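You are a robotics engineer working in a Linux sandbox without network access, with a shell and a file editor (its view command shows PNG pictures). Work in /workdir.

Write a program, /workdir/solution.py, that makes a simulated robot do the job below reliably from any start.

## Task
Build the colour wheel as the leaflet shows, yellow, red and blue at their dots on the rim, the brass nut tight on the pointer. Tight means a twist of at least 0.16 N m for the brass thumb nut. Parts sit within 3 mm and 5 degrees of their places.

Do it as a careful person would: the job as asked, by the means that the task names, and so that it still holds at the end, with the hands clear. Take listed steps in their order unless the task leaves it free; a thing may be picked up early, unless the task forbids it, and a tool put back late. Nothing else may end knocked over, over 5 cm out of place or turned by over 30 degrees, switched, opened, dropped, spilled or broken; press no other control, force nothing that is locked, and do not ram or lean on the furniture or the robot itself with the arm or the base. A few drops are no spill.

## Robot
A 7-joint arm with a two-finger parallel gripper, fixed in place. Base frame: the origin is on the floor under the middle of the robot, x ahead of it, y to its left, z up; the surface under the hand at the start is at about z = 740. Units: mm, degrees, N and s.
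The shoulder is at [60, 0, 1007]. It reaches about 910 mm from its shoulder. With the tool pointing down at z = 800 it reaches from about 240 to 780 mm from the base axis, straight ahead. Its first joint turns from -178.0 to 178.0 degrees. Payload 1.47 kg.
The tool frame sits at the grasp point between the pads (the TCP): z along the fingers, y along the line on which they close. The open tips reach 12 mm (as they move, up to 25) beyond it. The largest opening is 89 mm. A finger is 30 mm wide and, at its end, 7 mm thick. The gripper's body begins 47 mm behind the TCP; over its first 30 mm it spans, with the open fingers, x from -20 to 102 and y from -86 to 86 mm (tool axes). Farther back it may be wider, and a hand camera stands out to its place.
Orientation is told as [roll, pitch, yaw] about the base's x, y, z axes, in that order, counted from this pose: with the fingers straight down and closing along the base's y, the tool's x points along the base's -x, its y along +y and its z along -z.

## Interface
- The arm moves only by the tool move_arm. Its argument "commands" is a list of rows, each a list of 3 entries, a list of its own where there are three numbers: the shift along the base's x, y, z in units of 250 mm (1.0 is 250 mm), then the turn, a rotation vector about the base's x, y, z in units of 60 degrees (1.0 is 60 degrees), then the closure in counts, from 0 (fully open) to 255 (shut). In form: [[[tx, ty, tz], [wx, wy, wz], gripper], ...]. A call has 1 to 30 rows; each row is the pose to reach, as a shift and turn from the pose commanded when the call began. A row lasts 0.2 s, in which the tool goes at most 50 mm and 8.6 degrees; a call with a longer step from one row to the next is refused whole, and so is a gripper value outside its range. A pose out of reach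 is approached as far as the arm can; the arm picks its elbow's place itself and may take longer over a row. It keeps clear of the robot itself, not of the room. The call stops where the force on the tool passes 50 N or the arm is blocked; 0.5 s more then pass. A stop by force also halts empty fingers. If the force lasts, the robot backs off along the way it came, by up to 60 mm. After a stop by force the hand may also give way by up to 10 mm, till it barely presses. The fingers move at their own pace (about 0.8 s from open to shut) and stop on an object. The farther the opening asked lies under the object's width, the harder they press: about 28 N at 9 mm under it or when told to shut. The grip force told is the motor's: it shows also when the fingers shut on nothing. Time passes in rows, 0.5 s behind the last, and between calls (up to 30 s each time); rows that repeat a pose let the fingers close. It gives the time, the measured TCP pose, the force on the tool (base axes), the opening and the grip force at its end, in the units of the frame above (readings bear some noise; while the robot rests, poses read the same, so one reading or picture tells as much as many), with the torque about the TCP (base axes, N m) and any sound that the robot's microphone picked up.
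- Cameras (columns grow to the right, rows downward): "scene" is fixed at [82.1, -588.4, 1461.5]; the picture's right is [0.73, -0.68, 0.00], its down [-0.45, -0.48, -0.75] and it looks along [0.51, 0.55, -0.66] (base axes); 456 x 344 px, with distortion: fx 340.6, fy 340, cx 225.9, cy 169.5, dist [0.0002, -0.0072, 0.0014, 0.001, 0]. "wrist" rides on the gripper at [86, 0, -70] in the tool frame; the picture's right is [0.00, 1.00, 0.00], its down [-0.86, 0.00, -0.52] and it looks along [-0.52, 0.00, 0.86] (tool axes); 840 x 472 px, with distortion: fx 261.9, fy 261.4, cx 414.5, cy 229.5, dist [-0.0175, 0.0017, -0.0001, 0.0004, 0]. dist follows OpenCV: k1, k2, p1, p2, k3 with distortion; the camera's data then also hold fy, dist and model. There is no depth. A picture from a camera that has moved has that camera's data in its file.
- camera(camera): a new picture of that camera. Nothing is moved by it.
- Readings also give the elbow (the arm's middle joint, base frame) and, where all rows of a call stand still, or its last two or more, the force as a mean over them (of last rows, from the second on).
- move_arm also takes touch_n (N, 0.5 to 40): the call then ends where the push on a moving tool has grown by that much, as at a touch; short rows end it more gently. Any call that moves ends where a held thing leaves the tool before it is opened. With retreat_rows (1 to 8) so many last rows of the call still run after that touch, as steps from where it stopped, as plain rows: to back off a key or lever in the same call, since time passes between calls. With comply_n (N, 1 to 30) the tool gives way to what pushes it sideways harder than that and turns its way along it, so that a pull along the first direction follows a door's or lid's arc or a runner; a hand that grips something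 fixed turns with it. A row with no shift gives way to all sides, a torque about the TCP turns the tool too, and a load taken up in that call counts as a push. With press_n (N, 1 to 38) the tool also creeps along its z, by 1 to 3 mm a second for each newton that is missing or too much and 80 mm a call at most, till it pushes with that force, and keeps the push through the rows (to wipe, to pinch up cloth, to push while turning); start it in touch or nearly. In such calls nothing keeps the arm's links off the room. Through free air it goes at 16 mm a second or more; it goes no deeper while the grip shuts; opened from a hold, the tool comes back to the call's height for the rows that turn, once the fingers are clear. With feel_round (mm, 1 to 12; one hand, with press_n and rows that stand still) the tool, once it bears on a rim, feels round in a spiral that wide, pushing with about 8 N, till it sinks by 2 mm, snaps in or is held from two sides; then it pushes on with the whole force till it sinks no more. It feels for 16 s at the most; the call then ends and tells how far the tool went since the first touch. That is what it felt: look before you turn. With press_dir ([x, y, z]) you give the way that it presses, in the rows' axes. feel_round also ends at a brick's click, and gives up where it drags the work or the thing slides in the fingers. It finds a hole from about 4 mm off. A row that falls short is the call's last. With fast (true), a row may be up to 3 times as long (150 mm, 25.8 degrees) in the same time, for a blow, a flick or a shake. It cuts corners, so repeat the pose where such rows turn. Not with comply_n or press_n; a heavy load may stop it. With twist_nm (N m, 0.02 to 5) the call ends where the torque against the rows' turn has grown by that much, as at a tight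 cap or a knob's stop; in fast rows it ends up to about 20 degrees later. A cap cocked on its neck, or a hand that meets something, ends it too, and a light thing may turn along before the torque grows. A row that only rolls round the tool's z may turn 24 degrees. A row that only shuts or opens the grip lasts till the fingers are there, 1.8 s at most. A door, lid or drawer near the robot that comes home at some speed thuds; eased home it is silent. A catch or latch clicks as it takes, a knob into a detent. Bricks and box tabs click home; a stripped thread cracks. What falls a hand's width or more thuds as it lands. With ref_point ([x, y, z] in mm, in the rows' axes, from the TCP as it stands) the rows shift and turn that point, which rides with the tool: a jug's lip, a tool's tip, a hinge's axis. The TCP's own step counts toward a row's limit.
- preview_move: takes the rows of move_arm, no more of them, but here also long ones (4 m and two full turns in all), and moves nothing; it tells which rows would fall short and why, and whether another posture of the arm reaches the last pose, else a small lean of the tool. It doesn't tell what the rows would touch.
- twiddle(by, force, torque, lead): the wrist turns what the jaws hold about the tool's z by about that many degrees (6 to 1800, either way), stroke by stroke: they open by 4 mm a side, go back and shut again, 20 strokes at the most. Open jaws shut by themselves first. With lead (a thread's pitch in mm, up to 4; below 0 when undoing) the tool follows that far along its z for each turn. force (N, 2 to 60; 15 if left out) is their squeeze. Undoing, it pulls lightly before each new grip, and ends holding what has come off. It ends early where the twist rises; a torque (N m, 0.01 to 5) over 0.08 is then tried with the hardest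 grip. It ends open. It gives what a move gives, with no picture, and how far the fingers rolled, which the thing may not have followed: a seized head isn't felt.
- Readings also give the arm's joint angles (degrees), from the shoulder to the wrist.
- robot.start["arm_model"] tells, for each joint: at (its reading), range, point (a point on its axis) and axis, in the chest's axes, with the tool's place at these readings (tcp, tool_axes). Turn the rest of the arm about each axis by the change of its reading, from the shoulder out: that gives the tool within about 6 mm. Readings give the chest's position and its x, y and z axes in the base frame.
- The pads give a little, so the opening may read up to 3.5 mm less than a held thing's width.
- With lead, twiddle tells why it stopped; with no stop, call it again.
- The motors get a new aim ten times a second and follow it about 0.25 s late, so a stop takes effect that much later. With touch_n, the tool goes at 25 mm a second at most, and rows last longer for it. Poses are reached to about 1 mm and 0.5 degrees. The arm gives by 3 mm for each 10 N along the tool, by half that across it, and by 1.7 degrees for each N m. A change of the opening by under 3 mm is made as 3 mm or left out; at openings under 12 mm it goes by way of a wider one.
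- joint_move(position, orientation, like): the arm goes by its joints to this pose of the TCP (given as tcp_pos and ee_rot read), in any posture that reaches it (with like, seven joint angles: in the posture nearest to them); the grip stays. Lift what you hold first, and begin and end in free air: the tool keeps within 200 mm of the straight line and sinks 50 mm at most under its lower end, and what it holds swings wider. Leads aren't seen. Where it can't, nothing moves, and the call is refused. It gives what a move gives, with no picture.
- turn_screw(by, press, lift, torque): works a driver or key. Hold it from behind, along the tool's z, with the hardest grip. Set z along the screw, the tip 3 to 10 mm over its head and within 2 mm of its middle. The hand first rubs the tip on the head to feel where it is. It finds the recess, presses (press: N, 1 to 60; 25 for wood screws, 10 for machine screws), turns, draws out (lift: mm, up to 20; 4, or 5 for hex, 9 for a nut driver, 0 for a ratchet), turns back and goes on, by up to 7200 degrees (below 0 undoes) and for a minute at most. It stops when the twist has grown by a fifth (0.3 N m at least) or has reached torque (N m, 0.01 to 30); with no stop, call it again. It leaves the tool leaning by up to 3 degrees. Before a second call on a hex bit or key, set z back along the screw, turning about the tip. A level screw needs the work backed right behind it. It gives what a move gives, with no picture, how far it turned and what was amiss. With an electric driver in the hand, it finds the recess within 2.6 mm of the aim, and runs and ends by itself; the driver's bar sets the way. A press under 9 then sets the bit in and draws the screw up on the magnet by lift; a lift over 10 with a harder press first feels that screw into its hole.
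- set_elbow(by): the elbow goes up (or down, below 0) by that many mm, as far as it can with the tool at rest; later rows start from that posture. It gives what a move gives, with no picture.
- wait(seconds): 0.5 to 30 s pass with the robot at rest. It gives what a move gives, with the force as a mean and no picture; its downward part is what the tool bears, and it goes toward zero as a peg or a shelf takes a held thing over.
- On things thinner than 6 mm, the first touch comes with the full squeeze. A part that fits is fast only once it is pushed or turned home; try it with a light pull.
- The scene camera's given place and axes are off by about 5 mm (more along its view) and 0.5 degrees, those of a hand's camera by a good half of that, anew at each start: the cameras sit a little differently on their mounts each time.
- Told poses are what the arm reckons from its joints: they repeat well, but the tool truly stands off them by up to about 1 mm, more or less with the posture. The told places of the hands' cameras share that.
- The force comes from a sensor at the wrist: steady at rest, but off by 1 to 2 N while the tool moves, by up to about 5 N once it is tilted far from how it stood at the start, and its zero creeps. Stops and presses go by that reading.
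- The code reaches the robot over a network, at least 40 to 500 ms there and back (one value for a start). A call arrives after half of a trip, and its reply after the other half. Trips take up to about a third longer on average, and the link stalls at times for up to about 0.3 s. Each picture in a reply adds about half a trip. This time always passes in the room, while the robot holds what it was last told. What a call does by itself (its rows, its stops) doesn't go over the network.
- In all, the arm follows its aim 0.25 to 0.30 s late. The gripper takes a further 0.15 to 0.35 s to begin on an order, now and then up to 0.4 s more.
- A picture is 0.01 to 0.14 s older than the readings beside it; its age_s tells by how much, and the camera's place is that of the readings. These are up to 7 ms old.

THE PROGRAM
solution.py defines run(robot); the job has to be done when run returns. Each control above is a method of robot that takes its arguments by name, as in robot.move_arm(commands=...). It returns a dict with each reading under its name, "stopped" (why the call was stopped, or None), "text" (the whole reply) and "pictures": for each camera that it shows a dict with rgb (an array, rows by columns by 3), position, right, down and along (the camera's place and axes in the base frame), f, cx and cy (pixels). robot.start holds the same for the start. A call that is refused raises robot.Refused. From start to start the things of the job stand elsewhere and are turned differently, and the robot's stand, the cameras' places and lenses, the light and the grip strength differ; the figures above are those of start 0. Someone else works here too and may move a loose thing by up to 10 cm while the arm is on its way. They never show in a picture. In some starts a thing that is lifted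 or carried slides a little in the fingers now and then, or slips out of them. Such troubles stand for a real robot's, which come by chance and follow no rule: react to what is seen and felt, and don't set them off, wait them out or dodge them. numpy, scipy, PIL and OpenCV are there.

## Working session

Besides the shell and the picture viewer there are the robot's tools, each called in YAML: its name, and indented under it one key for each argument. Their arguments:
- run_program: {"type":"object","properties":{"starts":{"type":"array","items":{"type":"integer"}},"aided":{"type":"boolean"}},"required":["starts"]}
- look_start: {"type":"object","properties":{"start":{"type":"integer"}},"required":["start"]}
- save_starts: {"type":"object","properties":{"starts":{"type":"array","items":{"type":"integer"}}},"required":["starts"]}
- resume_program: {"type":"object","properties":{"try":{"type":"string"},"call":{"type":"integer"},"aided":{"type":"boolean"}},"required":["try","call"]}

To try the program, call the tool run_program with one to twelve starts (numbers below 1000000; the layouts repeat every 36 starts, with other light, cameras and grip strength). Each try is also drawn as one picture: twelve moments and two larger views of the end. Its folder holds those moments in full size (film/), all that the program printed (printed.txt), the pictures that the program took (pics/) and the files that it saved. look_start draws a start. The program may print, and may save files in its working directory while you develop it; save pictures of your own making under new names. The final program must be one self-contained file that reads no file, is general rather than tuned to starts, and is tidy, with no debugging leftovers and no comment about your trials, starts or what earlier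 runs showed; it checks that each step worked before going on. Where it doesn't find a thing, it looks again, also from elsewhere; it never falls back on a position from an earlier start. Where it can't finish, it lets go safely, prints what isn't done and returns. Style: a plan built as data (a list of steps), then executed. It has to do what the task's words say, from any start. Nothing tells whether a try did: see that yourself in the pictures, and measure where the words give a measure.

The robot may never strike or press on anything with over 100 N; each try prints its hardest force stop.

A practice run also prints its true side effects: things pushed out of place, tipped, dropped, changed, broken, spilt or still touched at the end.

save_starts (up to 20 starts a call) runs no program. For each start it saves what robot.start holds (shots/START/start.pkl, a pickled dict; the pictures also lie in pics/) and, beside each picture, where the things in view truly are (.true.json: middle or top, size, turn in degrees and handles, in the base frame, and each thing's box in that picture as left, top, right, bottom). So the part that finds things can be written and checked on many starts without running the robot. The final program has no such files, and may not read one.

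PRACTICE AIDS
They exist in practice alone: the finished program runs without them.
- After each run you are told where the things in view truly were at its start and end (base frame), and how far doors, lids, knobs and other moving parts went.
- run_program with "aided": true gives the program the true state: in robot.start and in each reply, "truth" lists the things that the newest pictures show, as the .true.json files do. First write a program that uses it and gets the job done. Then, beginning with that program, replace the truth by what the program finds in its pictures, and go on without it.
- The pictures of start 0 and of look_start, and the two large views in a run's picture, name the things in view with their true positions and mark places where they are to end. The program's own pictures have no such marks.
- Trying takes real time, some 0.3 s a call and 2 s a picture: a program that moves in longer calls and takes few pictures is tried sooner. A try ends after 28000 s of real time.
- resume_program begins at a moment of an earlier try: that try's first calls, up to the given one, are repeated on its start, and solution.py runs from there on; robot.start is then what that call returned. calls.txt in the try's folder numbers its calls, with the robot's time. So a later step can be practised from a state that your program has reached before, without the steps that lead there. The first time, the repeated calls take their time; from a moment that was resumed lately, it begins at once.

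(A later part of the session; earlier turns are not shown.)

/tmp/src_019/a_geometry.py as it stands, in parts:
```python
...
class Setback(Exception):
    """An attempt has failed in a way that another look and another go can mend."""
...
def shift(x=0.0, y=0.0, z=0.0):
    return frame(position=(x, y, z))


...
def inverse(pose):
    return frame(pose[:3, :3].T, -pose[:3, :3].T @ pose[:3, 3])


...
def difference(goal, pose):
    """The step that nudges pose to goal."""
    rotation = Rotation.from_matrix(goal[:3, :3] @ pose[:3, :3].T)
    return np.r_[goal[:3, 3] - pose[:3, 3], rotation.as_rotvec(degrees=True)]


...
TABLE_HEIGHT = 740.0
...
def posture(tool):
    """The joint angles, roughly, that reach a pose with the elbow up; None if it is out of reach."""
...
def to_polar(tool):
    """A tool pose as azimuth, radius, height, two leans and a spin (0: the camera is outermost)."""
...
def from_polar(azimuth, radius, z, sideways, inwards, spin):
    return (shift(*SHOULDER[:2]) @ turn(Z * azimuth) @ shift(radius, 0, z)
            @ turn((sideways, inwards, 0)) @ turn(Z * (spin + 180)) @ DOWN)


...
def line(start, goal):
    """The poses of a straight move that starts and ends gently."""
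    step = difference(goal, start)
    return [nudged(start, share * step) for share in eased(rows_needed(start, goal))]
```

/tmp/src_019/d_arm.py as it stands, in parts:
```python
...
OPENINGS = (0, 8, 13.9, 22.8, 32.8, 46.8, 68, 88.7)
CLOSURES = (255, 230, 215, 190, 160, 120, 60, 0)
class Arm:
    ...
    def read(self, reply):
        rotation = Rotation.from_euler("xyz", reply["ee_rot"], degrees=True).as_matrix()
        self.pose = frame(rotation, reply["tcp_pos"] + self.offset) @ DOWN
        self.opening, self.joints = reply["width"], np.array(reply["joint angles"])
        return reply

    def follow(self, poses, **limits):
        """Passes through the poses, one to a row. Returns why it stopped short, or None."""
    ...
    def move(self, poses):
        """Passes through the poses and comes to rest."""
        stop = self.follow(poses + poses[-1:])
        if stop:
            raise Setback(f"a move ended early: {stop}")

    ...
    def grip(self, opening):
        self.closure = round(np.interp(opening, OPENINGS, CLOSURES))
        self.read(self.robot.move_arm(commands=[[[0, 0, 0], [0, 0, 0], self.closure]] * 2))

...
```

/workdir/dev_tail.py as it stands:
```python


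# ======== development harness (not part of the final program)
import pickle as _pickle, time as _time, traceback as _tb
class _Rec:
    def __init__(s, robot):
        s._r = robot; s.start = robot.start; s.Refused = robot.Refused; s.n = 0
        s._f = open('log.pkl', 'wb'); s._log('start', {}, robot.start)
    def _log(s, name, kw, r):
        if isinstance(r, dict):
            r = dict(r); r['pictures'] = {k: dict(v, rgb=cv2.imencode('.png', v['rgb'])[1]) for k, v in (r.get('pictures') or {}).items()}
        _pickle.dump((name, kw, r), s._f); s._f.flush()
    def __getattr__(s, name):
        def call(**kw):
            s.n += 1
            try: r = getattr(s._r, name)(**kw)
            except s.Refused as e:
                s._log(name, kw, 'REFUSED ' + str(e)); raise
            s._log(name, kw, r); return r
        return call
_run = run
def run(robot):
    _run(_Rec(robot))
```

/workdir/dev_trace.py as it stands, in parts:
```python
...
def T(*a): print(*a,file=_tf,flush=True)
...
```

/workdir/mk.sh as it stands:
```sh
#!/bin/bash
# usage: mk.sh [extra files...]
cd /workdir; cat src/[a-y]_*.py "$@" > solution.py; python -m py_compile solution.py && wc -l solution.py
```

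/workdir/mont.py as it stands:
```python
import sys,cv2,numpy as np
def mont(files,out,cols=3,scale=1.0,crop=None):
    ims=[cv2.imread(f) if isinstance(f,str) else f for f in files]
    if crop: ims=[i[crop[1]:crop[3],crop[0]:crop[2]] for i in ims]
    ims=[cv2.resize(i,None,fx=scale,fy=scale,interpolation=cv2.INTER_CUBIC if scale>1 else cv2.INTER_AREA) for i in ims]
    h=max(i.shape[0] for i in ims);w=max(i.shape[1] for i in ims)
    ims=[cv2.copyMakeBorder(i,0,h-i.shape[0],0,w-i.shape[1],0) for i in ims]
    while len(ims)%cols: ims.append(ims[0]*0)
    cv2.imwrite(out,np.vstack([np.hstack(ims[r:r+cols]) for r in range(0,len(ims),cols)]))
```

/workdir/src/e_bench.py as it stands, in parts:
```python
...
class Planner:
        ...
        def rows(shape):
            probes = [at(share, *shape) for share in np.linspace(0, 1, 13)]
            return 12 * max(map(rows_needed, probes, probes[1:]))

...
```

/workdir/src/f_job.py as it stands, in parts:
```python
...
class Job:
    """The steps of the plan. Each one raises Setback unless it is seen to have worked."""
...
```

```bash
cd /workdir && grep -v "^   fit \(pale\|large [^by]\|sleeve\|pointer\|nut\)" runs/020_start0/trace.txt | cut -c1-170 | head -110
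```

```text
  swing [  0.  -31.8   0.  141.4  -0.2  45.4  -0.1]
   look 4
   look 6
   look 9
   look 12
   look 16
calib [ 0.16 -1.01 -0.28  0.16  0.2   0.33] [624.58  90.11 770.95   0.01   0.11] [646.34  90.24 747.95   0.03   0.  ]
   fit large yellow 3 [767.18 404.13 756.96  14.47   0.29] 0.97
   fit large blue 3 [608.18 151.66 780.53 -86.92 151.91] 0.96
SEATED []
   look 19
   fit large blue 4 [607.97 151.54 780.59 -87.05 151.71] 0.95
  plan large blue False lean 180 w 43.0 spin 90 [ 16. 569. 798.   0.  -0. -13.] [ 39. 437. 784.  -6.   5. -12.]
  plan large blue False lean 180 w 43.0 spin 90 [ 16. 569. 798.   0.  -0. -13.] [ 39. 437. 784.  -6.   5. -12.]
  feel False off [0.28 0.29 0.09] F [0.2, -0.1, 0.0] call 24
  took 43.2 [ 23.3  31.4  -8.5 103.2   6.3  46.    8.9] t 148.8
SETBACK a move ended early: stopped in row 4: the held thing left the tool; the commanded pose is now the measured one
   look 32
   look 34
  swing [-16.1 -20.5  -8.4 131.6   9.7  46.2 -29.9]
   look 38
   disc True [625.13  89.94 771.5   -0.03   0.2 ]
   fit large yellow 3 [767.49 404.12 757.21  14.4    0.59] 0.9
   fit large blue 3 [609.17 155.8  780.64 -88.77 151.88] 0.95
   look 40
   fit large blue 4 [608.92 155.71 780.69 -88.89 151.74] 0.94
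  plan large blue False lean 180 w 43.0 spin 90 [ 16. 571. 798.   0.  -0. -15.] [ 39. 437. 784.  -6.   5. -11.]
  plan large blue False lean 180 w 43.0 spin 90 [ 16. 571. 798.   0.  -0. -15.] [ 39. 437. 784.  -6.   5. -11.]
  feel False off [-0.79 -0.5   0.3 ] F [0.0, -0.1, 0.4] call 45
  took 38.0 [  8.   31.6   9.1 103.1  -6.5  45.8  18.8] t 195.9
  feel False off [-0.04  0.19  0.09] F [-0.2, -0.4, -0.1] call 48
   look 53
   look 55
   look 57
   disc True [624.71  90.01 771.71   0.06   0.21]
   fit large yellow 3 [767.32 403.97 757.27  14.49   0.26] 0.96
   fit large blue 3 [395.94 274.95 755.84 -63.71 148.  ] 0.95
   look 60
   fit large blue 4 [395.42 275.1  755.43 -63.43 147.96] 0.93
  plan large blue False lean 90 w 9.8 spin 93 [ 36. 427. 778.  56. -13. -11.] [ 42. 438. 798. -45.   6. -11.]
  plan large blue False lean 90 w 9.8 spin 93 [ 36. 427. 778.  56. -13. -11.] [ 42. 438. 798. -45.   6. -11.]
  feel False off [-0.65  0.17 -0.02] F [-1.4, 0.3, -0.6] call 65
  took 10.0 [ 22.4  27.2 -11.6 128.7  69.7  70.2 -67.2] t 248.4
  feel False off [0.41 0.01 0.57] F [-0.9, -0.2, 1.6] call 69
   look 74
   look 76
  swing [-15.7 -20.   -8.8 131.2   9.8  46.5 -30. ]
   look 80
   disc True [624.93  89.76 771.9   -0.01   0.18]
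   fit large yellow 3 [767.5  403.94 757.09  14.53   0.45] 0.94
   fit large blue 3 [401.18 271.27 749.   120.82   1.95] 0.89
  plan large blue True lean 0 w 12.8 spin 180 [ 39. 436. 776.  -2.   0.  82.] [ 19. 545. 801.  -0.  -0. 101.]
   look 84
   fit large blue 1 [400.47 271.39 748.83 120.85   0.73] 0.97
  plan large blue True lean 0 w 12.8 spin 180 [ 39. 436. 776.  -0.   1.  82.] [ 19. 545. 801.  -0.  -0. 101.]
   look 86
   fit large blue 2 [400.65 271.13 749.17 121.17   0.06] 0.92
  feel False off [-0.68 -0.11 -0.59] F [0.0, 0.0, 0.0] call 88
  took 12.4 [ 21.   14.4  16.9 135.8  -8.3  30.9 -76.7] t 303.6
   look 91
   disc True [624.44  90.83 771.56   0.02   0.08]
   grip large blue [ 0.59  0.38 -0.02 -0.25  0.1  -0.13] 0.92 at [576.47 174.8  793.88 119.75   0.87]
  settle [-0.02  0.04  0.06  0.05  0.25  0.31]
  feel False off [0.17 0.65 1.46] F [-0.4, -0.2, 2.0] call 93
   look 96
   disc True [624.26  90.85 771.57   0.03   0.11]
  seated? large blue [ 0.01 -0.57 -0.04 -0.55 -0.03 -0.06] 0.94 rise 0.6
  plan large red True lean 0 w 12.8 spin 180 [ 44. 625. 784.   0.  -0.  69.] [   1.  515.  801.   -0.   -0. -121.]
   look 99
  plan large red True lean 0 w 12.8 spin 180 [ 44. 625. 785.   1.   2.  67.] [   1.  515.  801.   -0.   -0. -121.]
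   look 101
  feel False off [0.18 0.23 0.05] F [0.0, 0.1, 0.2] call 103
  took 12.4 [ 33.2  44.   14.8  85.3 -13.4  53.5 -60. ] t 330.2
   look 108
   disc True [623.91  90.4  771.28   0.01   0.15]
   grip large red [ 0.7   0.33  2.73 -0.19  2.62 -0.39] 0.9 at [ 574.55    5.06  790.88 -119.77    2.94]
  settle [-0.21  0.29  0.04 -0.02 -0.07 -0.13]
  feel True off [ 0.27 -0.29  1.44] F [0.2, 0.0, 0.5] call 112
   look 115
   disc True [624.14  90.12 771.28  -0.07   0.17]
  seated? large red [ 0.12  0.08 -0.14  1.01  1.04 -0.76] 0.87 rise 1.3
  plan large yellow False lean 28 w 12.8 spin -165 [ 30. 810. 788.   0. -28.  -0.] [ 50. 525. 780.  12. -25.  25.]
   look 119
   fit large yellow 1 [765.89 403.68 760.23  14.46   5.51] 0.83
  plan large yellow False lean 28 w 12.8 spin -165 [ 30. 806. 791.  -4. -32.   0.] [ 50. 525. 780.  12. -25.  25.]
   look 121
   fit large yellow 2 [766.59 402.95 759.16  14.32   1.23] 0.8
  feel False off [-0.18  0.24  0.19] F [-1.5, 0.0, 0.3] call 123
  took 12.8 [27.4 68.   4.3 50.1 -4.9 35.   2.2] t 376.1
  feel True off [0.27 0.18 4.67] F [-1.4, 0.0, 0.4] call 127
  swing [ 24.    0.7  21.3 109.1 -21.8  53.8  55.5]
   look 135
   look 137
   look 139
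   disc True [624.78  90.1  771.49  -0.03   0.16]
   fit large yellow 3 [401.9  405.14 748.27  59.64   0.78] 0.96
  plan large yellow True lean 0 w 12.8 spin 180 [ 50. 530. 775.  -0.   1.  10.] [  8. 669. 801.  -0.  -0.  -8.]
   look 143
   fit large yellow 1 [401.75 404.57 749.19  59.75   0.57] 0.98
  plan large yellow True lean 0 w 12.8 spin 180 [ 50. 530. 776.   0.   0.  10.] [  8. 669. 801.  -0.  -0.  -8.]
   look 145
   fit large yellow 2 [401.77 404.52 748.98  59.94   0.28] 0.97
  feel False off [-0.1   0.93  0.59] F [-0.4, -0.1, -0.2] call 147
  took 12.4 [ 47.5  27.5   2.1 113.8  -0.6  39.2 -10.3] t 430.9
   look 151
   disc True [624.55  90.14 771.09   0.06   0.12]
   grip large yellow [ 0.09  0.53 -0.08 -0.34  0.17  0.32] 0.88 at [722.41  89.63 793.57  -0.44   0.95]
  settle [-0.41  0.38  0.47  0.19 -0.15  0.32]
  feel True off [ 0.47 -0.01  1.17] F [-0.3, -0.1, 0.4] call 155
   look 158
```

```bash
cd /workdir && cat > dev_drop.py <<'E'


# ======== development: let parts fall on purpose to exercise the recovery
_ins=Job.insert;_dropped=set();_rng=None
def _ins2(self,part,goal):
    global _rng
    arm=self.arm
    if _rng is None: _rng=np.random.default_rng(int(abs(self.bench.disc_pose[0,3]*1e4))%100000)
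    if part.name in _dropped or _rng.random()>(0.9 if not isinstance(part,Segment) else 0.4):
        _dropped.add(part.name);return _ins(self,part,goal)
    _dropped.add(part.name)
    tool=shift(z=part.entry+12)@goal@inverse(self.grip)
    way=self.planner.way(arm.pose,tool,arm.opening,part,self.grip)
    k=int(_rng.uniform(0.35,0.95)*len(way))
    opened=round(np.interp(part.width+14,OPENINGS,CLOSURES))
    if isinstance(part,Segment) and _rng.random()<0.5:
        arm.move(way[:k+1]);p=to_polar(arm.pose);p[2]=TABLE_HEIGHT+135;p[3:5]=0
        arm.move(line(arm.pose,from_polar(*p)));p[3]=_rng.choice([-62,62]);p[5]=np.clip(p[5],-40,40);q=from_polar(*p)
        if posture(q): arm.follow(line(arm.pose,q)+[q])
        arm.grip(part.width+14);p[3]=0;p[2]+=20;arm.follow(line(arm.pose,from_polar(*p)))
        T('DROP tilted',part.name,arm.pose[:3,3])
    else:
        arm.follow(way[:max(k-8,1)]);start=arm.pose;rows=[]
        for j,pose in enumerate(way[max(k-8,1):k+6]):
            s=difference(pose,start);rows.append([(s[:3]/250).tolist(),(s[3:]/60).tolist(),opened if j>=5 else arm.closure])
        try: arm.read(arm.robot.move_arm(commands=rows))
        except arm.robot.Refused: pass
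        arm.grip(part.width+14);arm.follow(line(arm.pose,shift(z=30)@arm.pose))
        T('DROP on the way',part.name,arm.pose[:3,3])
    arm.grip(0)
    raise Setback('dropped on purpose')
Job.insert=_ins2
E
./mk.sh dev_trace.py dev_drop.py dev_tail.py
```

```text
1670 solution.py
```

run_program:
  starts: [11,12,13,14]
  aided: true

```text
start 11: the program ran to its end; ended at 1222 s after 637 calls; force stops 0; side effects: none; picture: runs/021_start11/film.png
truly, at the start (base frame, mm): large yellow segment middle [737.0, 298.0, 762.0], turned -49.0 degrees; pale yellow segment middle [551.0, -255.0, 762.0], turned 0.0 degrees; large orange segment middle [310.0, -382.0, 753.0], turned -114.0 degrees; pale orange segment middle [631.0, 230.0, 762.0], turned 0.0 degrees; large red segment middle [520.0, 239.0, 762.0], turned 13.0 degrees; pale red segment middle [631.0, -255.0, 762.0], turned 0.0 degrees; large purple segment middle [665.0, -411.0, 762.0], turned 68.0 degrees; pale purple segment middle [261.0, 268.0, 753.0], turned 142.0 degrees; large blue segment middle [557.0, -434.0, 762.0], turned -4.0 degrees; pale blue segment middle [488.0, 364.0, 762.0], turned 0.0 degrees; large green segment middle [387.0, 425.0, 753.0], turned -172.0 degrees; pale green segment middle [376.0, -155.0, 753.0], turned 30.0 degrees; pointer sleeve middle [450.0, 300.0, 763.0], turned 168.0 degrees; wheel pointer middle [607.0, -183.0, 761.0], turned 0.0 degrees; brass thumb nut middle [384.0, -266.0, 750.0], turned 153.0 degrees
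truly, at the end (base frame, mm): large yellow segment middle [669.0, -10.0, 778.0], turned 0.0 degrees; pale yellow segment middle [624.0, -10.0, 778.0], turned 0.0 degrees; large orange segment middle [622.0, -92.0, 778.0], turned -60.0 degrees; pale orange segment middle [600.0, -52.0, 778.0], turned -60.0 degrees; large red segment middle [527.0, -91.0, 778.0], turned -120.0 degrees; pale red segment middle [551.0, -51.0, 778.0], turned -120.0 degrees; large purple segment middle [481.0, -10.0, 778.0], turned -180.0 degrees; pale purple segment middle [527.0, -10.0, 778.0], turned 180.0 degrees; large blue segment middle [528.0, 71.0, 778.0], turned 120.0 degrees; pale blue segment middle [551.0, 31.0, 778.0], turned 120.0 degrees; large green segment middle [623.0, 71.0, 778.0], turned 60.0 degrees; pale green segment middle [599.0, 31.0, 778.0], turned 60.0 degrees; pointer sleeve middle [575.0, -10.0, 786.0], turned -36.0 degrees; wheel pointer middle [577.0, -39.0, 787.0], turned 57.0 degrees; brass thumb nut middle [384.0, -266.0, 750.0], turned 153.0 degrees; colour wheel disc middle [575.0, -10.0, 786.0], turned -90.0 degrees
Trying to set in the large blue segment: dropped on purpose
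Trying to set in the large red segment: the large red is no longer where it was seen
Trying to set in the large purple segment: dropped on purpose
Trying to set in the large orange segment: dropped on purpose
Trying to set in the pale blue segment: dropped on purpose
Trying to set in the pale purple segment: a move ended early: stopped in row 13: the held thing left the tool; the commanded pose is now the measured one
Trying to put the sleeve on the post: dropped on purpose
Trying to put the pointer on the post: dropped on purpose
Trying to put the pointer on the post: the pointer is not in sight
Trying to put the pointer on the post: there is no room to take hold of the pointer
Trying to put the pointer on the post: there is no room to take hold of the pointer
Trying to put the pointer on the post: the pointer is not in sight
Trying to put the pointer on the post: there is no room to take hold of the pointer
Trying to put the pointer on the post: the pointer is not in sight
Trying to put the pointer on the post: the pointer is not in sight
Trying to put the pointer on the post: the pointer is not in sight
Trying to put the pointer on the post: the pointer is not in sight
Not done: put the pointer on the post; put the nut on the post; tighten the nut; check the finished wheel

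start 12: the program ran to its end; ended at 903 s after 388 calls; force stops 0; side effects: none; picture: runs/021_start12/film.png
truly, at the start (base frame, mm): large yellow segment middle [708.0, 426.0, 762.0], turned 52.0 degrees; pale yellow segment middle [386.0, -183.0, 753.0], turned -86.0 degrees; large orange segment middle [491.0, -455.0, 761.0], turned -103.0 degrees; pale orange segment middle [711.0, 221.0, 762.0], turned -49.0 degrees; large red segment middle [558.0, 355.0, 762.0], turned 0.0 degrees; pale red segment middle [721.0, -248.0, 762.0], turned -177.0 degrees; large purple segment middle [639.0, -412.0, 762.0], turned 71.0 degrees; pale purple segment middle [467.0, 337.0, 762.0], turned 84.0 degrees; large blue segment middle [283.0, -268.0, 753.0], turned 162.0 degrees; pale blue segment middle [324.0, 291.0, 753.0], turned -103.0 degrees; large green segment middle [344.0, 133.0, 753.0], turned -122.0 degrees; pale green segment middle [454.0, -342.0, 762.0], turned -21.0 degrees; pointer sleeve middle [521.0, 151.0, 763.0], turned -173.0 degrees; wheel pointer middle [607.0, -183.0, 761.0], turned 0.0 degrees; brass thumb nut middle [347.0, 21.0, 750.0], turned -3.0 degrees; colour wheel disc middle [575.0, -10.0, 786.0], turned -90.0 degrees
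truly, at the end (base frame, mm): large yellow segment middle [669.0, -10.0, 778.0], turned 0.0 degrees; pale yellow segment middle [386.0, -183.0, 753.0], turned -86.0 degrees; large orange segment middle [622.0, -92.0, 778.0], turned -61.0 degrees; pale orange segment middle [711.0, 221.0, 762.0], turned -49.0 degrees; large red segment middle [528.0, -91.0, 778.0], turned -120.0 degrees; pale red segment middle [721.0, -248.0, 762.0], turned -177.0 degrees; large purple segment middle [482.0, -11.0, 778.0], turned 180.0 degrees; pale purple segment middle [467.0, 337.0, 762.0], turned 84.0 degrees; large blue segment middle [528.0, 72.0, 778.0], turned 120.0 degrees; pale blue segment middle [544.0, 15.0, 779.0], turned -82.0 degrees; large green segment middle [622.0, 71.0, 778.0], turned 60.0 degrees; pale green segment middle [454.0, -342.0, 762.0], turned -21.0 degrees; pointer sleeve middle [521.0, 151.0, 763.0], turned -173.0 degrees; wheel pointer middle [607.0, -183.0, 761.0], turned 0.0 degrees; brass thumb nut middle [347.0, 21.0, 750.0], turned -3.0 degrees; colour wheel disc middle [575.0, -10.0, 786.0], turned -90.0 degrees
Trying to set in the large orange segment: a move ended early: stopped in row 13: the held thing left the tool; the commanded pose is now the measured one
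Trying to set in the pale blue segment: dropped on purpose
Trying to set in the pale blue segment: there is no room to take hold of the pale blue
Trying to set in the pale blue segment: there is no room to take hold of the pale blue
Trying to set in the pale blue segment: there is no room to take hold of the pale blue
Trying to set in the pale blue segment: there is no room to take hold of the pale blue
Trying to set in the pale blue segment: there is no room to take hold of the pale blue
Trying to set in the pale blue segment: there is no room to take hold of the pale blue
Trying to set in the pale blue segment: there is no room to take hold of the pale blue
Trying to set in the pale blue segment: there is no room to take hold of the pale blue
Trying to set in the pale blue segment: there is no room to take hold of the pale blue
Not done: set in the pale blue segment; set in the pale red segment; set in the pale yellow segment; set in the pale green segment; set in the pale purple segment; set in the pale orange segment; check the segments; put the sleeve on the post; put the pointer on the post; put the nut on the post; tighten the nut; check the finished wheel

start 13: the program ran to its end; ended at 1468 s after 756 calls; force stops 0; side effects: none; picture: runs/021_start13/film.png
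truly, at the start (base frame, mm): large yellow segment middle [661.0, 424.0, 762.0], turned 22.0 degrees; pale yellow segment middle [361.0, -114.0, 753.0], turned 156.0 degrees; large orange segment middle [362.0, -456.0, 753.0], turned 47.0 degrees; pale orange segment middle [689.0, 270.0, 762.0], turned -136.0 degrees; large red segment middle [558.0, 355.0, 762.0], turned 0.0 degrees; pale red segment middle [709.0, -447.0, 762.0], turned 17.0 degrees; large purple segment middle [714.0, -284.0, 762.0], turned 11.0 degrees; pale purple segment middle [313.0, 9.0, 753.0], turned -118.0 degrees; large blue segment middle [558.0, -375.0, 762.0], turned 0.0 degrees; pale blue segment middle [361.0, 215.0, 753.0], turned -17.0 degrees; large green segment middle [287.0, 345.0, 753.0], turned -47.0 degrees; pale green segment middle [301.0, -302.0, 753.0], turned 62.0 degrees; pointer sleeve middle [485.0, 327.0, 763.0], turned -87.0 degrees; wheel pointer middle [607.0, -183.0, 761.0], turned 0.0 degrees; brass thumb nut middle [335.0, -215.0, 750.0], turned 172.0 degrees; colour wheel disc middle [575.0, -10.0, 786.0], turned -90.0 degrees
truly, at the end (base frame, mm): large yellow segment middle [669.0, -10.0, 778.0], turned -1.0 degrees; pale yellow segment middle [623.0, -11.0, 778.0], turned 0.0 degrees; large orange segment middle [622.0, -92.0, 778.0], turned -60.0 degrees; pale orange segment middle [599.0, -52.0, 778.0], turned -60.0 degrees; large red segment middle [528.0, -92.0, 778.0], turned -120.0 degrees; pale red segment middle [551.0, -52.0, 778.0], turned -119.0 degrees; large purple segment middle [482.0, -11.0, 778.0], turned -180.0 degrees; pale purple segment middle [527.0, -10.0, 778.0], turned -180.0 degrees; large blue segment middle [528.0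, 71.0, 778.0], turned 120.0 degrees; pale blue segment middle [551.0, 32.0, 778.0], turned 120.0 degrees; large green segment middle [622.0, 71.0, 778.0], turned 61.0 degrees; pale green segment middle [599.0, 32.0, 778.0], turned 60.0 degrees; pointer sleeve middle [575.0, -10.0, 786.0], turned -82.0 degrees; wheel pointer middle [575.0, -10.0, 805.0], turned 90.0 degrees; brass thumb nut middle [487.0, -128.0, 759.0], turned -176.0 degrees; colour wheel disc middle [575.0, -10.0, 786.0], turned -90.0 degrees
Trying to set in the large red segment: dropped on purpose
Trying to set in the large purple segment: dropped on purpose
Trying to set in the large orange segment: dropped on purpose
Trying to set in the pale blue segment: dropped on purpose
Trying to set in the pale blue segment: a move ended early: stopped in row 16: the held thing left the tool; the commanded pose is now the measured one
Trying to set in the pale red segment: dropped on purpose
Trying to set in the pale yellow segment: dropped on purpose
Trying to set in the pale green segment: dropped on purpose
Trying to set in the pale purple segment: the pale purple is no longer where it was seen
Trying to set in the pale orange segment: dropped on purpose
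Trying to set in the pale orange segment: there is no room to take hold of the pale orange
Trying to put the sleeve on the post: dropped on purpose
Trying to put the nut on the post: dropped on purpose
Trying to put the nut on the post: there is no room to take hold of the nut
Trying to put the nut on the post: there is no room to take hold of the nut
Trying to put the nut on the post: there is no room to take hold of the nut
Trying to put the nut on the post: there is no room to take hold of the nut
Trying to put the nut on the post: there is no room to take hold of the nut
Trying to put the nut on the post: there is no room to take hold of the nut
Trying to put the nut on the post: there is no room to take hold of the nut
Trying to put the nut on the post: there is no room to take hold of the nut
Trying to put the nut on the post: there is no room to take hold of the nut
Not done: put the nut on the post; tighten the nut; check the finished wheel

start 14: the program ran to its end; ended at 1453 s after 677 calls; force stops 0; side effects: none; picture: runs/021_start14/film.png
truly, at the start (base frame, mm): large yellow segment middle [695.0, 415.0, 762.0], turned -10.0 degrees; pale yellow segment middle [530.0, -253.0, 762.0], turned -96.0 degrees; large orange segment middle [473.0, -375.0, 762.0], turned 0.0 degrees; pale orange segment middle [709.0, 238.0, 762.0], turned -162.0 degrees; large red segment middle [536.0, 277.0, 762.0], turned -32.0 degrees; pale red segment middle [714.0, -286.0, 762.0], turned -20.0 degrees; large purple segment middle [723.0, -410.0, 762.0], turned -103.0 degrees; pale purple segment middle [289.0, 90.0, 753.0], turned 109.0 degrees; large blue segment middle [558.0, -375.0, 762.0], turned 0.0 degrees; pale blue segment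 middle [330.0, 196.0, 753.0], turned -159.0 degrees; large green segment middle [407.0, 401.0, 758.0], turned -26.0 degrees; pale green segment middle [430.0, -260.0, 761.0], turned 59.0 degrees; pointer sleeve middle [342.0, -3.0, 754.0], turned -169.0 degrees; wheel pointer middle [607.0, -183.0, 761.0], turned 0.0 degrees; brass thumb nut middle [393.0, -60.0, 750.0], turned 44.0 degrees; colour wheel disc middle [575.0, -10.0, 786.0], turned -90.0 degrees
truly, at the end (base frame, mm): large yellow segment middle [669.0, -11.0, 778.0], turned 0.0 degrees; pale yellow segment middle [623.0, -11.0, 778.0], turned 0.0 degrees; large orange segment middle [622.0, -92.0, 778.0], turned -60.0 degrees; pale orange segment middle [599.0, -52.0, 778.0], turned -61.0 degrees; large red segment middle [528.0, -91.0, 778.0], turned -120.0 degrees; pale red segment middle [551.0, -51.0, 778.0], turned -120.0 degrees; large purple segment middle [481.0, -11.0, 778.0], turned -180.0 degrees; pale purple segment middle [527.0, -11.0, 778.0], turned -180.0 degrees; large blue segment middle [527.0, 71.0, 778.0], turned 120.0 degrees; pale blue segment middle [551.0, 31.0, 778.0], turned 120.0 degrees; large green segment middle [622.0, 71.0, 778.0], turned 60.0 degrees; pale green segment middle [598.0, 32.0, 778.0], turned 60.0 degrees; pointer sleeve middle [575.0, -10.0, 786.0], turned -166.0 degrees; wheel pointer middle [591.0, -41.0, 787.0], turned 73.0 degrees; brass thumb nut middle [393.0, -60.0, 750.0], turned 44.0 degrees; colour wheel disc middle [575.0, -10.0, 786.0], turned -90.0 degrees
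Trying to set in the large blue segment: dropped on purpose
Trying to set in the large yellow segment: dropped on purpose
Trying to set in the large green segment: dropped on purpose
Trying to set in the large purple segment: dropped on purpose
Trying to set in the pale blue segment: dropped on purpose
Trying to set in the pale red segment: dropped on purpose
Trying to set in the pale green segment: dropped on purpose
Trying to set in the pale purple segment: dropped on purpose
Trying to put the pointer on the post: dropped on purpose
Trying to put the pointer on the post: the pointer is not in sight
Trying to put the pointer on the post: there is no room to take hold of the pointer
Trying to put the pointer on the post: the pointer is not in sight
Trying to put the pointer on the post: the pointer is not in sight
Trying to put the pointer on the post: there is no room to take hold of the pointer
Trying to put the pointer on the post: there is no room to take hold of the pointer
Trying to put the pointer on the post: the pointer is not in sight
Trying to put the pointer on the post: there is no room to take hold of the pointer
Trying to put the pointer on the post: the pointer is not in sight
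Not done: put the pointer on the post; put the nut on the post; tighten the nut; check the finished wheel
```

```bash
cd /workdir && for s in 11 12 13 14; do echo == $s; grep "DROP\|SETBACK" runs/021_start$s/trace.txt | tail -12 | head -4; grep "fit" runs/021_start$s/trace.txt | grep "$(case $s in 11|14) echo pointer;; 12) echo 'pale blue';; 13) echo nut;; esac)" | tail -14; grep look runs/021_start$s/trace.txt | tail -7 | tr '\n' ' '; done; cat show.py
```

```text
== 11
SETBACK dropped on purpose
DROP on the way pointer [575.36 -10.68 893.88]
SETBACK dropped on purpose
SETBACK the pointer is not in sight
   fit pointer 1 [180.81 -58.04 757.6  102.24   6.74] 0.23
   fit pointer 1 [590.37 -14.67 752.78  53.76   5.62] 0.37
   fit pointer 3 [580.25 -29.33 769.14  54.97   7.7 ] 0.38
   fit pointer 3 [578.42 -34.11 775.4   56.09   2.6 ] 0.37
   fit pointer 3 [586.61 -42.19 760.64  63.62  25.94] 0.26
   fit pointer 3 [577.79 -35.17 776.98  56.     2.77] 0.36
   fit pointer 3 [579.04 -31.4  778.17  55.26   6.38] 0.38
   fit pointer 3 [579.7  -31.06 777.61  55.26   4.01] 0.37
   fit pointer 1 [583.54 -48.41 752.53  56.32   9.17] 0.42
   fit pointer 1 [580.82 -32.89 776.6   66.45  26.73] 0.43
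   fit pointer 1 [584.86 -27.6  749.84  54.57   0.53] 0.38
   fit pointer 1 [577.36 -33.37 776.38  54.88  10.14] 0.36
   fit pointer 1 [582.06 -13.84 753.84  54.17   2.72] 0.36
   fit pointer 1 [577.34 -37.54 776.15  55.12   6.95] 0.46
   look 616    look 621    look 623    look 627    look 629    look 632    look 636 == 12
SETBACK a move ended early: stopped in row 13: the held thing left the tool; the commanded pose is now the measured one
DROP tilted pale blue [523.89  93.31 895.41]
SETBACK dropped on purpose
SETBACK there is no room to take hold of the pale blue
   fit pale blue 3 [543.89  10.56 781.23 -83.37 145.31] 0.96
   fit pale blue 4 [543.84  10.65 781.28 -82.61 144.83] 0.95
   fit pale blue 3 [543.87  10.67 781.06 -82.35 145.52] 0.96
   fit pale blue 4 [543.76  10.72 781.12 -82.05 145.15] 0.96
   fit pale blue 3 [543.97  10.55 781.26 -83.03 145.62] 0.96
   fit pale blue 4 [543.75  10.63 781.33 -82.45 145.11] 0.95
   fit pale blue 3 [543.97  10.61 780.97 -83.3  145.49] 0.94
   fit pale blue 4 [543.82  10.68 781.12 -82.55 144.76] 0.94
   fit pale blue 3 [543.73  10.64 781.44 -82.52 145.44] 0.94
   fit pale blue 4 [543.8   10.71 781.49 -82.23 144.97] 0.94
   fit pale blue 3 [543.98  10.55 781.42 -83.12 145.12] 0.96
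   fit pale blue 4 [543.81  10.54 781.47 -82.51 144.78] 0.94
   fit pale blue 3 [543.87  10.61 781.3  -82.95 145.41] 0.93
   fit pale blue 4 [543.77  10.59 781.35 -82.45 144.83] 0.94
   look 371    look 373    look 375    look 377    look 380    look 384    look 387 == 13
SETBACK dropped on purpose
DROP on the way nut [575.33 -10.43 901.24]
SETBACK dropped on purpose
SETBACK there is no room to take hold of the nut
   fit nut 3 [ 487.76 -127.11  762.54   -2.5     0.  ] 0.59
   fit nut 3 [ 487.77 -127.07  762.54   -3.4     0.  ] 0.59
   fit nut 3 [ 487.76 -127.01  762.54   -4.82    0.  ] 0.59
   fit nut 3 [680.87  31.98 762.54  -4.21   0.  ] 0.19
   fit nut 3 [685.    27.74 761.18 -85.34  90.  ] 0.26
   fit nut 3 [ 487.71 -127.18  762.54   -2.13    0.  ] 0.59
   fit nut 3 [ 487.61 -126.89  762.54    5.88    0.  ] 0.57
   fit nut 3 [ 487.68 -127.11  762.54  -12.7     0.  ] 0.6
   fit nut 3 [675.78 -47.62 770.81  79.46  88.92] 0.2
   fit nut 3 [674.15 -51.72 770.93 142.41  90.13] 0.24
   fit nut 1 [ 490.8  -122.1   754.34  134.82   90.27] 0.68
   fit nut 1 [ 487.35 -127.5   762.54  159.1     0.  ] 0.84
   fit nut 3 [ 487.73 -126.8   762.54  -11.3     0.  ] 0.66
   fit nut 1 [ 487.36 -127.25  762.54  -17.33    0.  ] 0.87
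   look 735    look 739    look 741    look 747    look 749    look 753    look 755 == 14
SETBACK dropped on purpose
DROP on the way pointer [575.15 -10.43 893.16]
SETBACK dropped on purpose
SETBACK the pointer is not in sight
   fit pointer 3 [596.02 -32.59 780.01  74.51   3.49] 0.31
   fit pointer 3 [591.71 -51.15 775.07  73.39   0.42] 0.31
   fit pointer 3 [601.99  -6.42 780.25  74.1    7.5 ] 0.33
   fit pointer 1 [604.12   2.13 751.18  74.8    0.58] 0.34
   fit pointer 1 [593.55 -39.3  757.95  75.94   3.84] 0.31
   fit pointer 1 [598.24 -21.12 780.72  74.04   0.9 ] 0.39
   fit pointer 1 [603.3  -12.95 756.68  76.65   6.89] 0.34
   fit pointer 1 [590.33 -61.11 755.77  71.85   7.34] 0.31
   fit pointer 1 [598.86 -17.55 779.36  73.25   9.82] 0.35
   fit pointer 1 [599.07 -54.2  754.58  73.04  31.04] 0.43
   fit pointer 1 None 0.0
   fit pointer 1 [594.99 -37.56 779.47  72.74  39.78] 0.52
   fit pointer 1 [594.62 -54.36 766.15  71.03  37.64] 0.53
   fit pointer 1 [597.19 -16.11 790.88  76.39  35.72] 0.35
   look 657    look 661    look 663    look 667    look 669    look 672    look 676 # show.py run out call[:x0,y0,x1,y1] ...
from lib import *
log=readlog(sys.argv[1]);ims=[]
for a in sys.argv[2:]:
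    im=log[int(a.split(':')[0])][2]['pictures']['wrist']['rgb'][:,:,::-1].copy()
    if ':' in a:
        x0,y0,x1,y1=map(int,a.split(':')[1].split(','));im=cv2.resize(im[y0:y1,x0:x1],(int(472*(x1-x0)/(y1-y0)),472),interpolation=cv2.INTER_CUBIC)
    else: im=im[:,120:720].copy()
    cv2.putText(im,a.split(':')[0],(5,20),0,.7,(0,0,255),2);ims.append(im)
mont(ims,'v/a.png',2 if len(ims)<=4 else 3,1 if len(ims)<=4 else .8)
```

```bash
cd /workdir && for a in "11 629:200,20,640,380" "14 669:200,20,640,380" "12 387:200,0,640,360" "13 755:200,0,640,360"; do set -- $a; python show.py 021_start$1 $2; cp v/a.png v/c$1.png; done; python -c "
import cv2
from mont import mont
mont([cv2.imread(f'v/c{k}.png')[:472,:577] for k in (11,14,12,13)],'v/a.png',2,1)"
```

```text
(no output)
```

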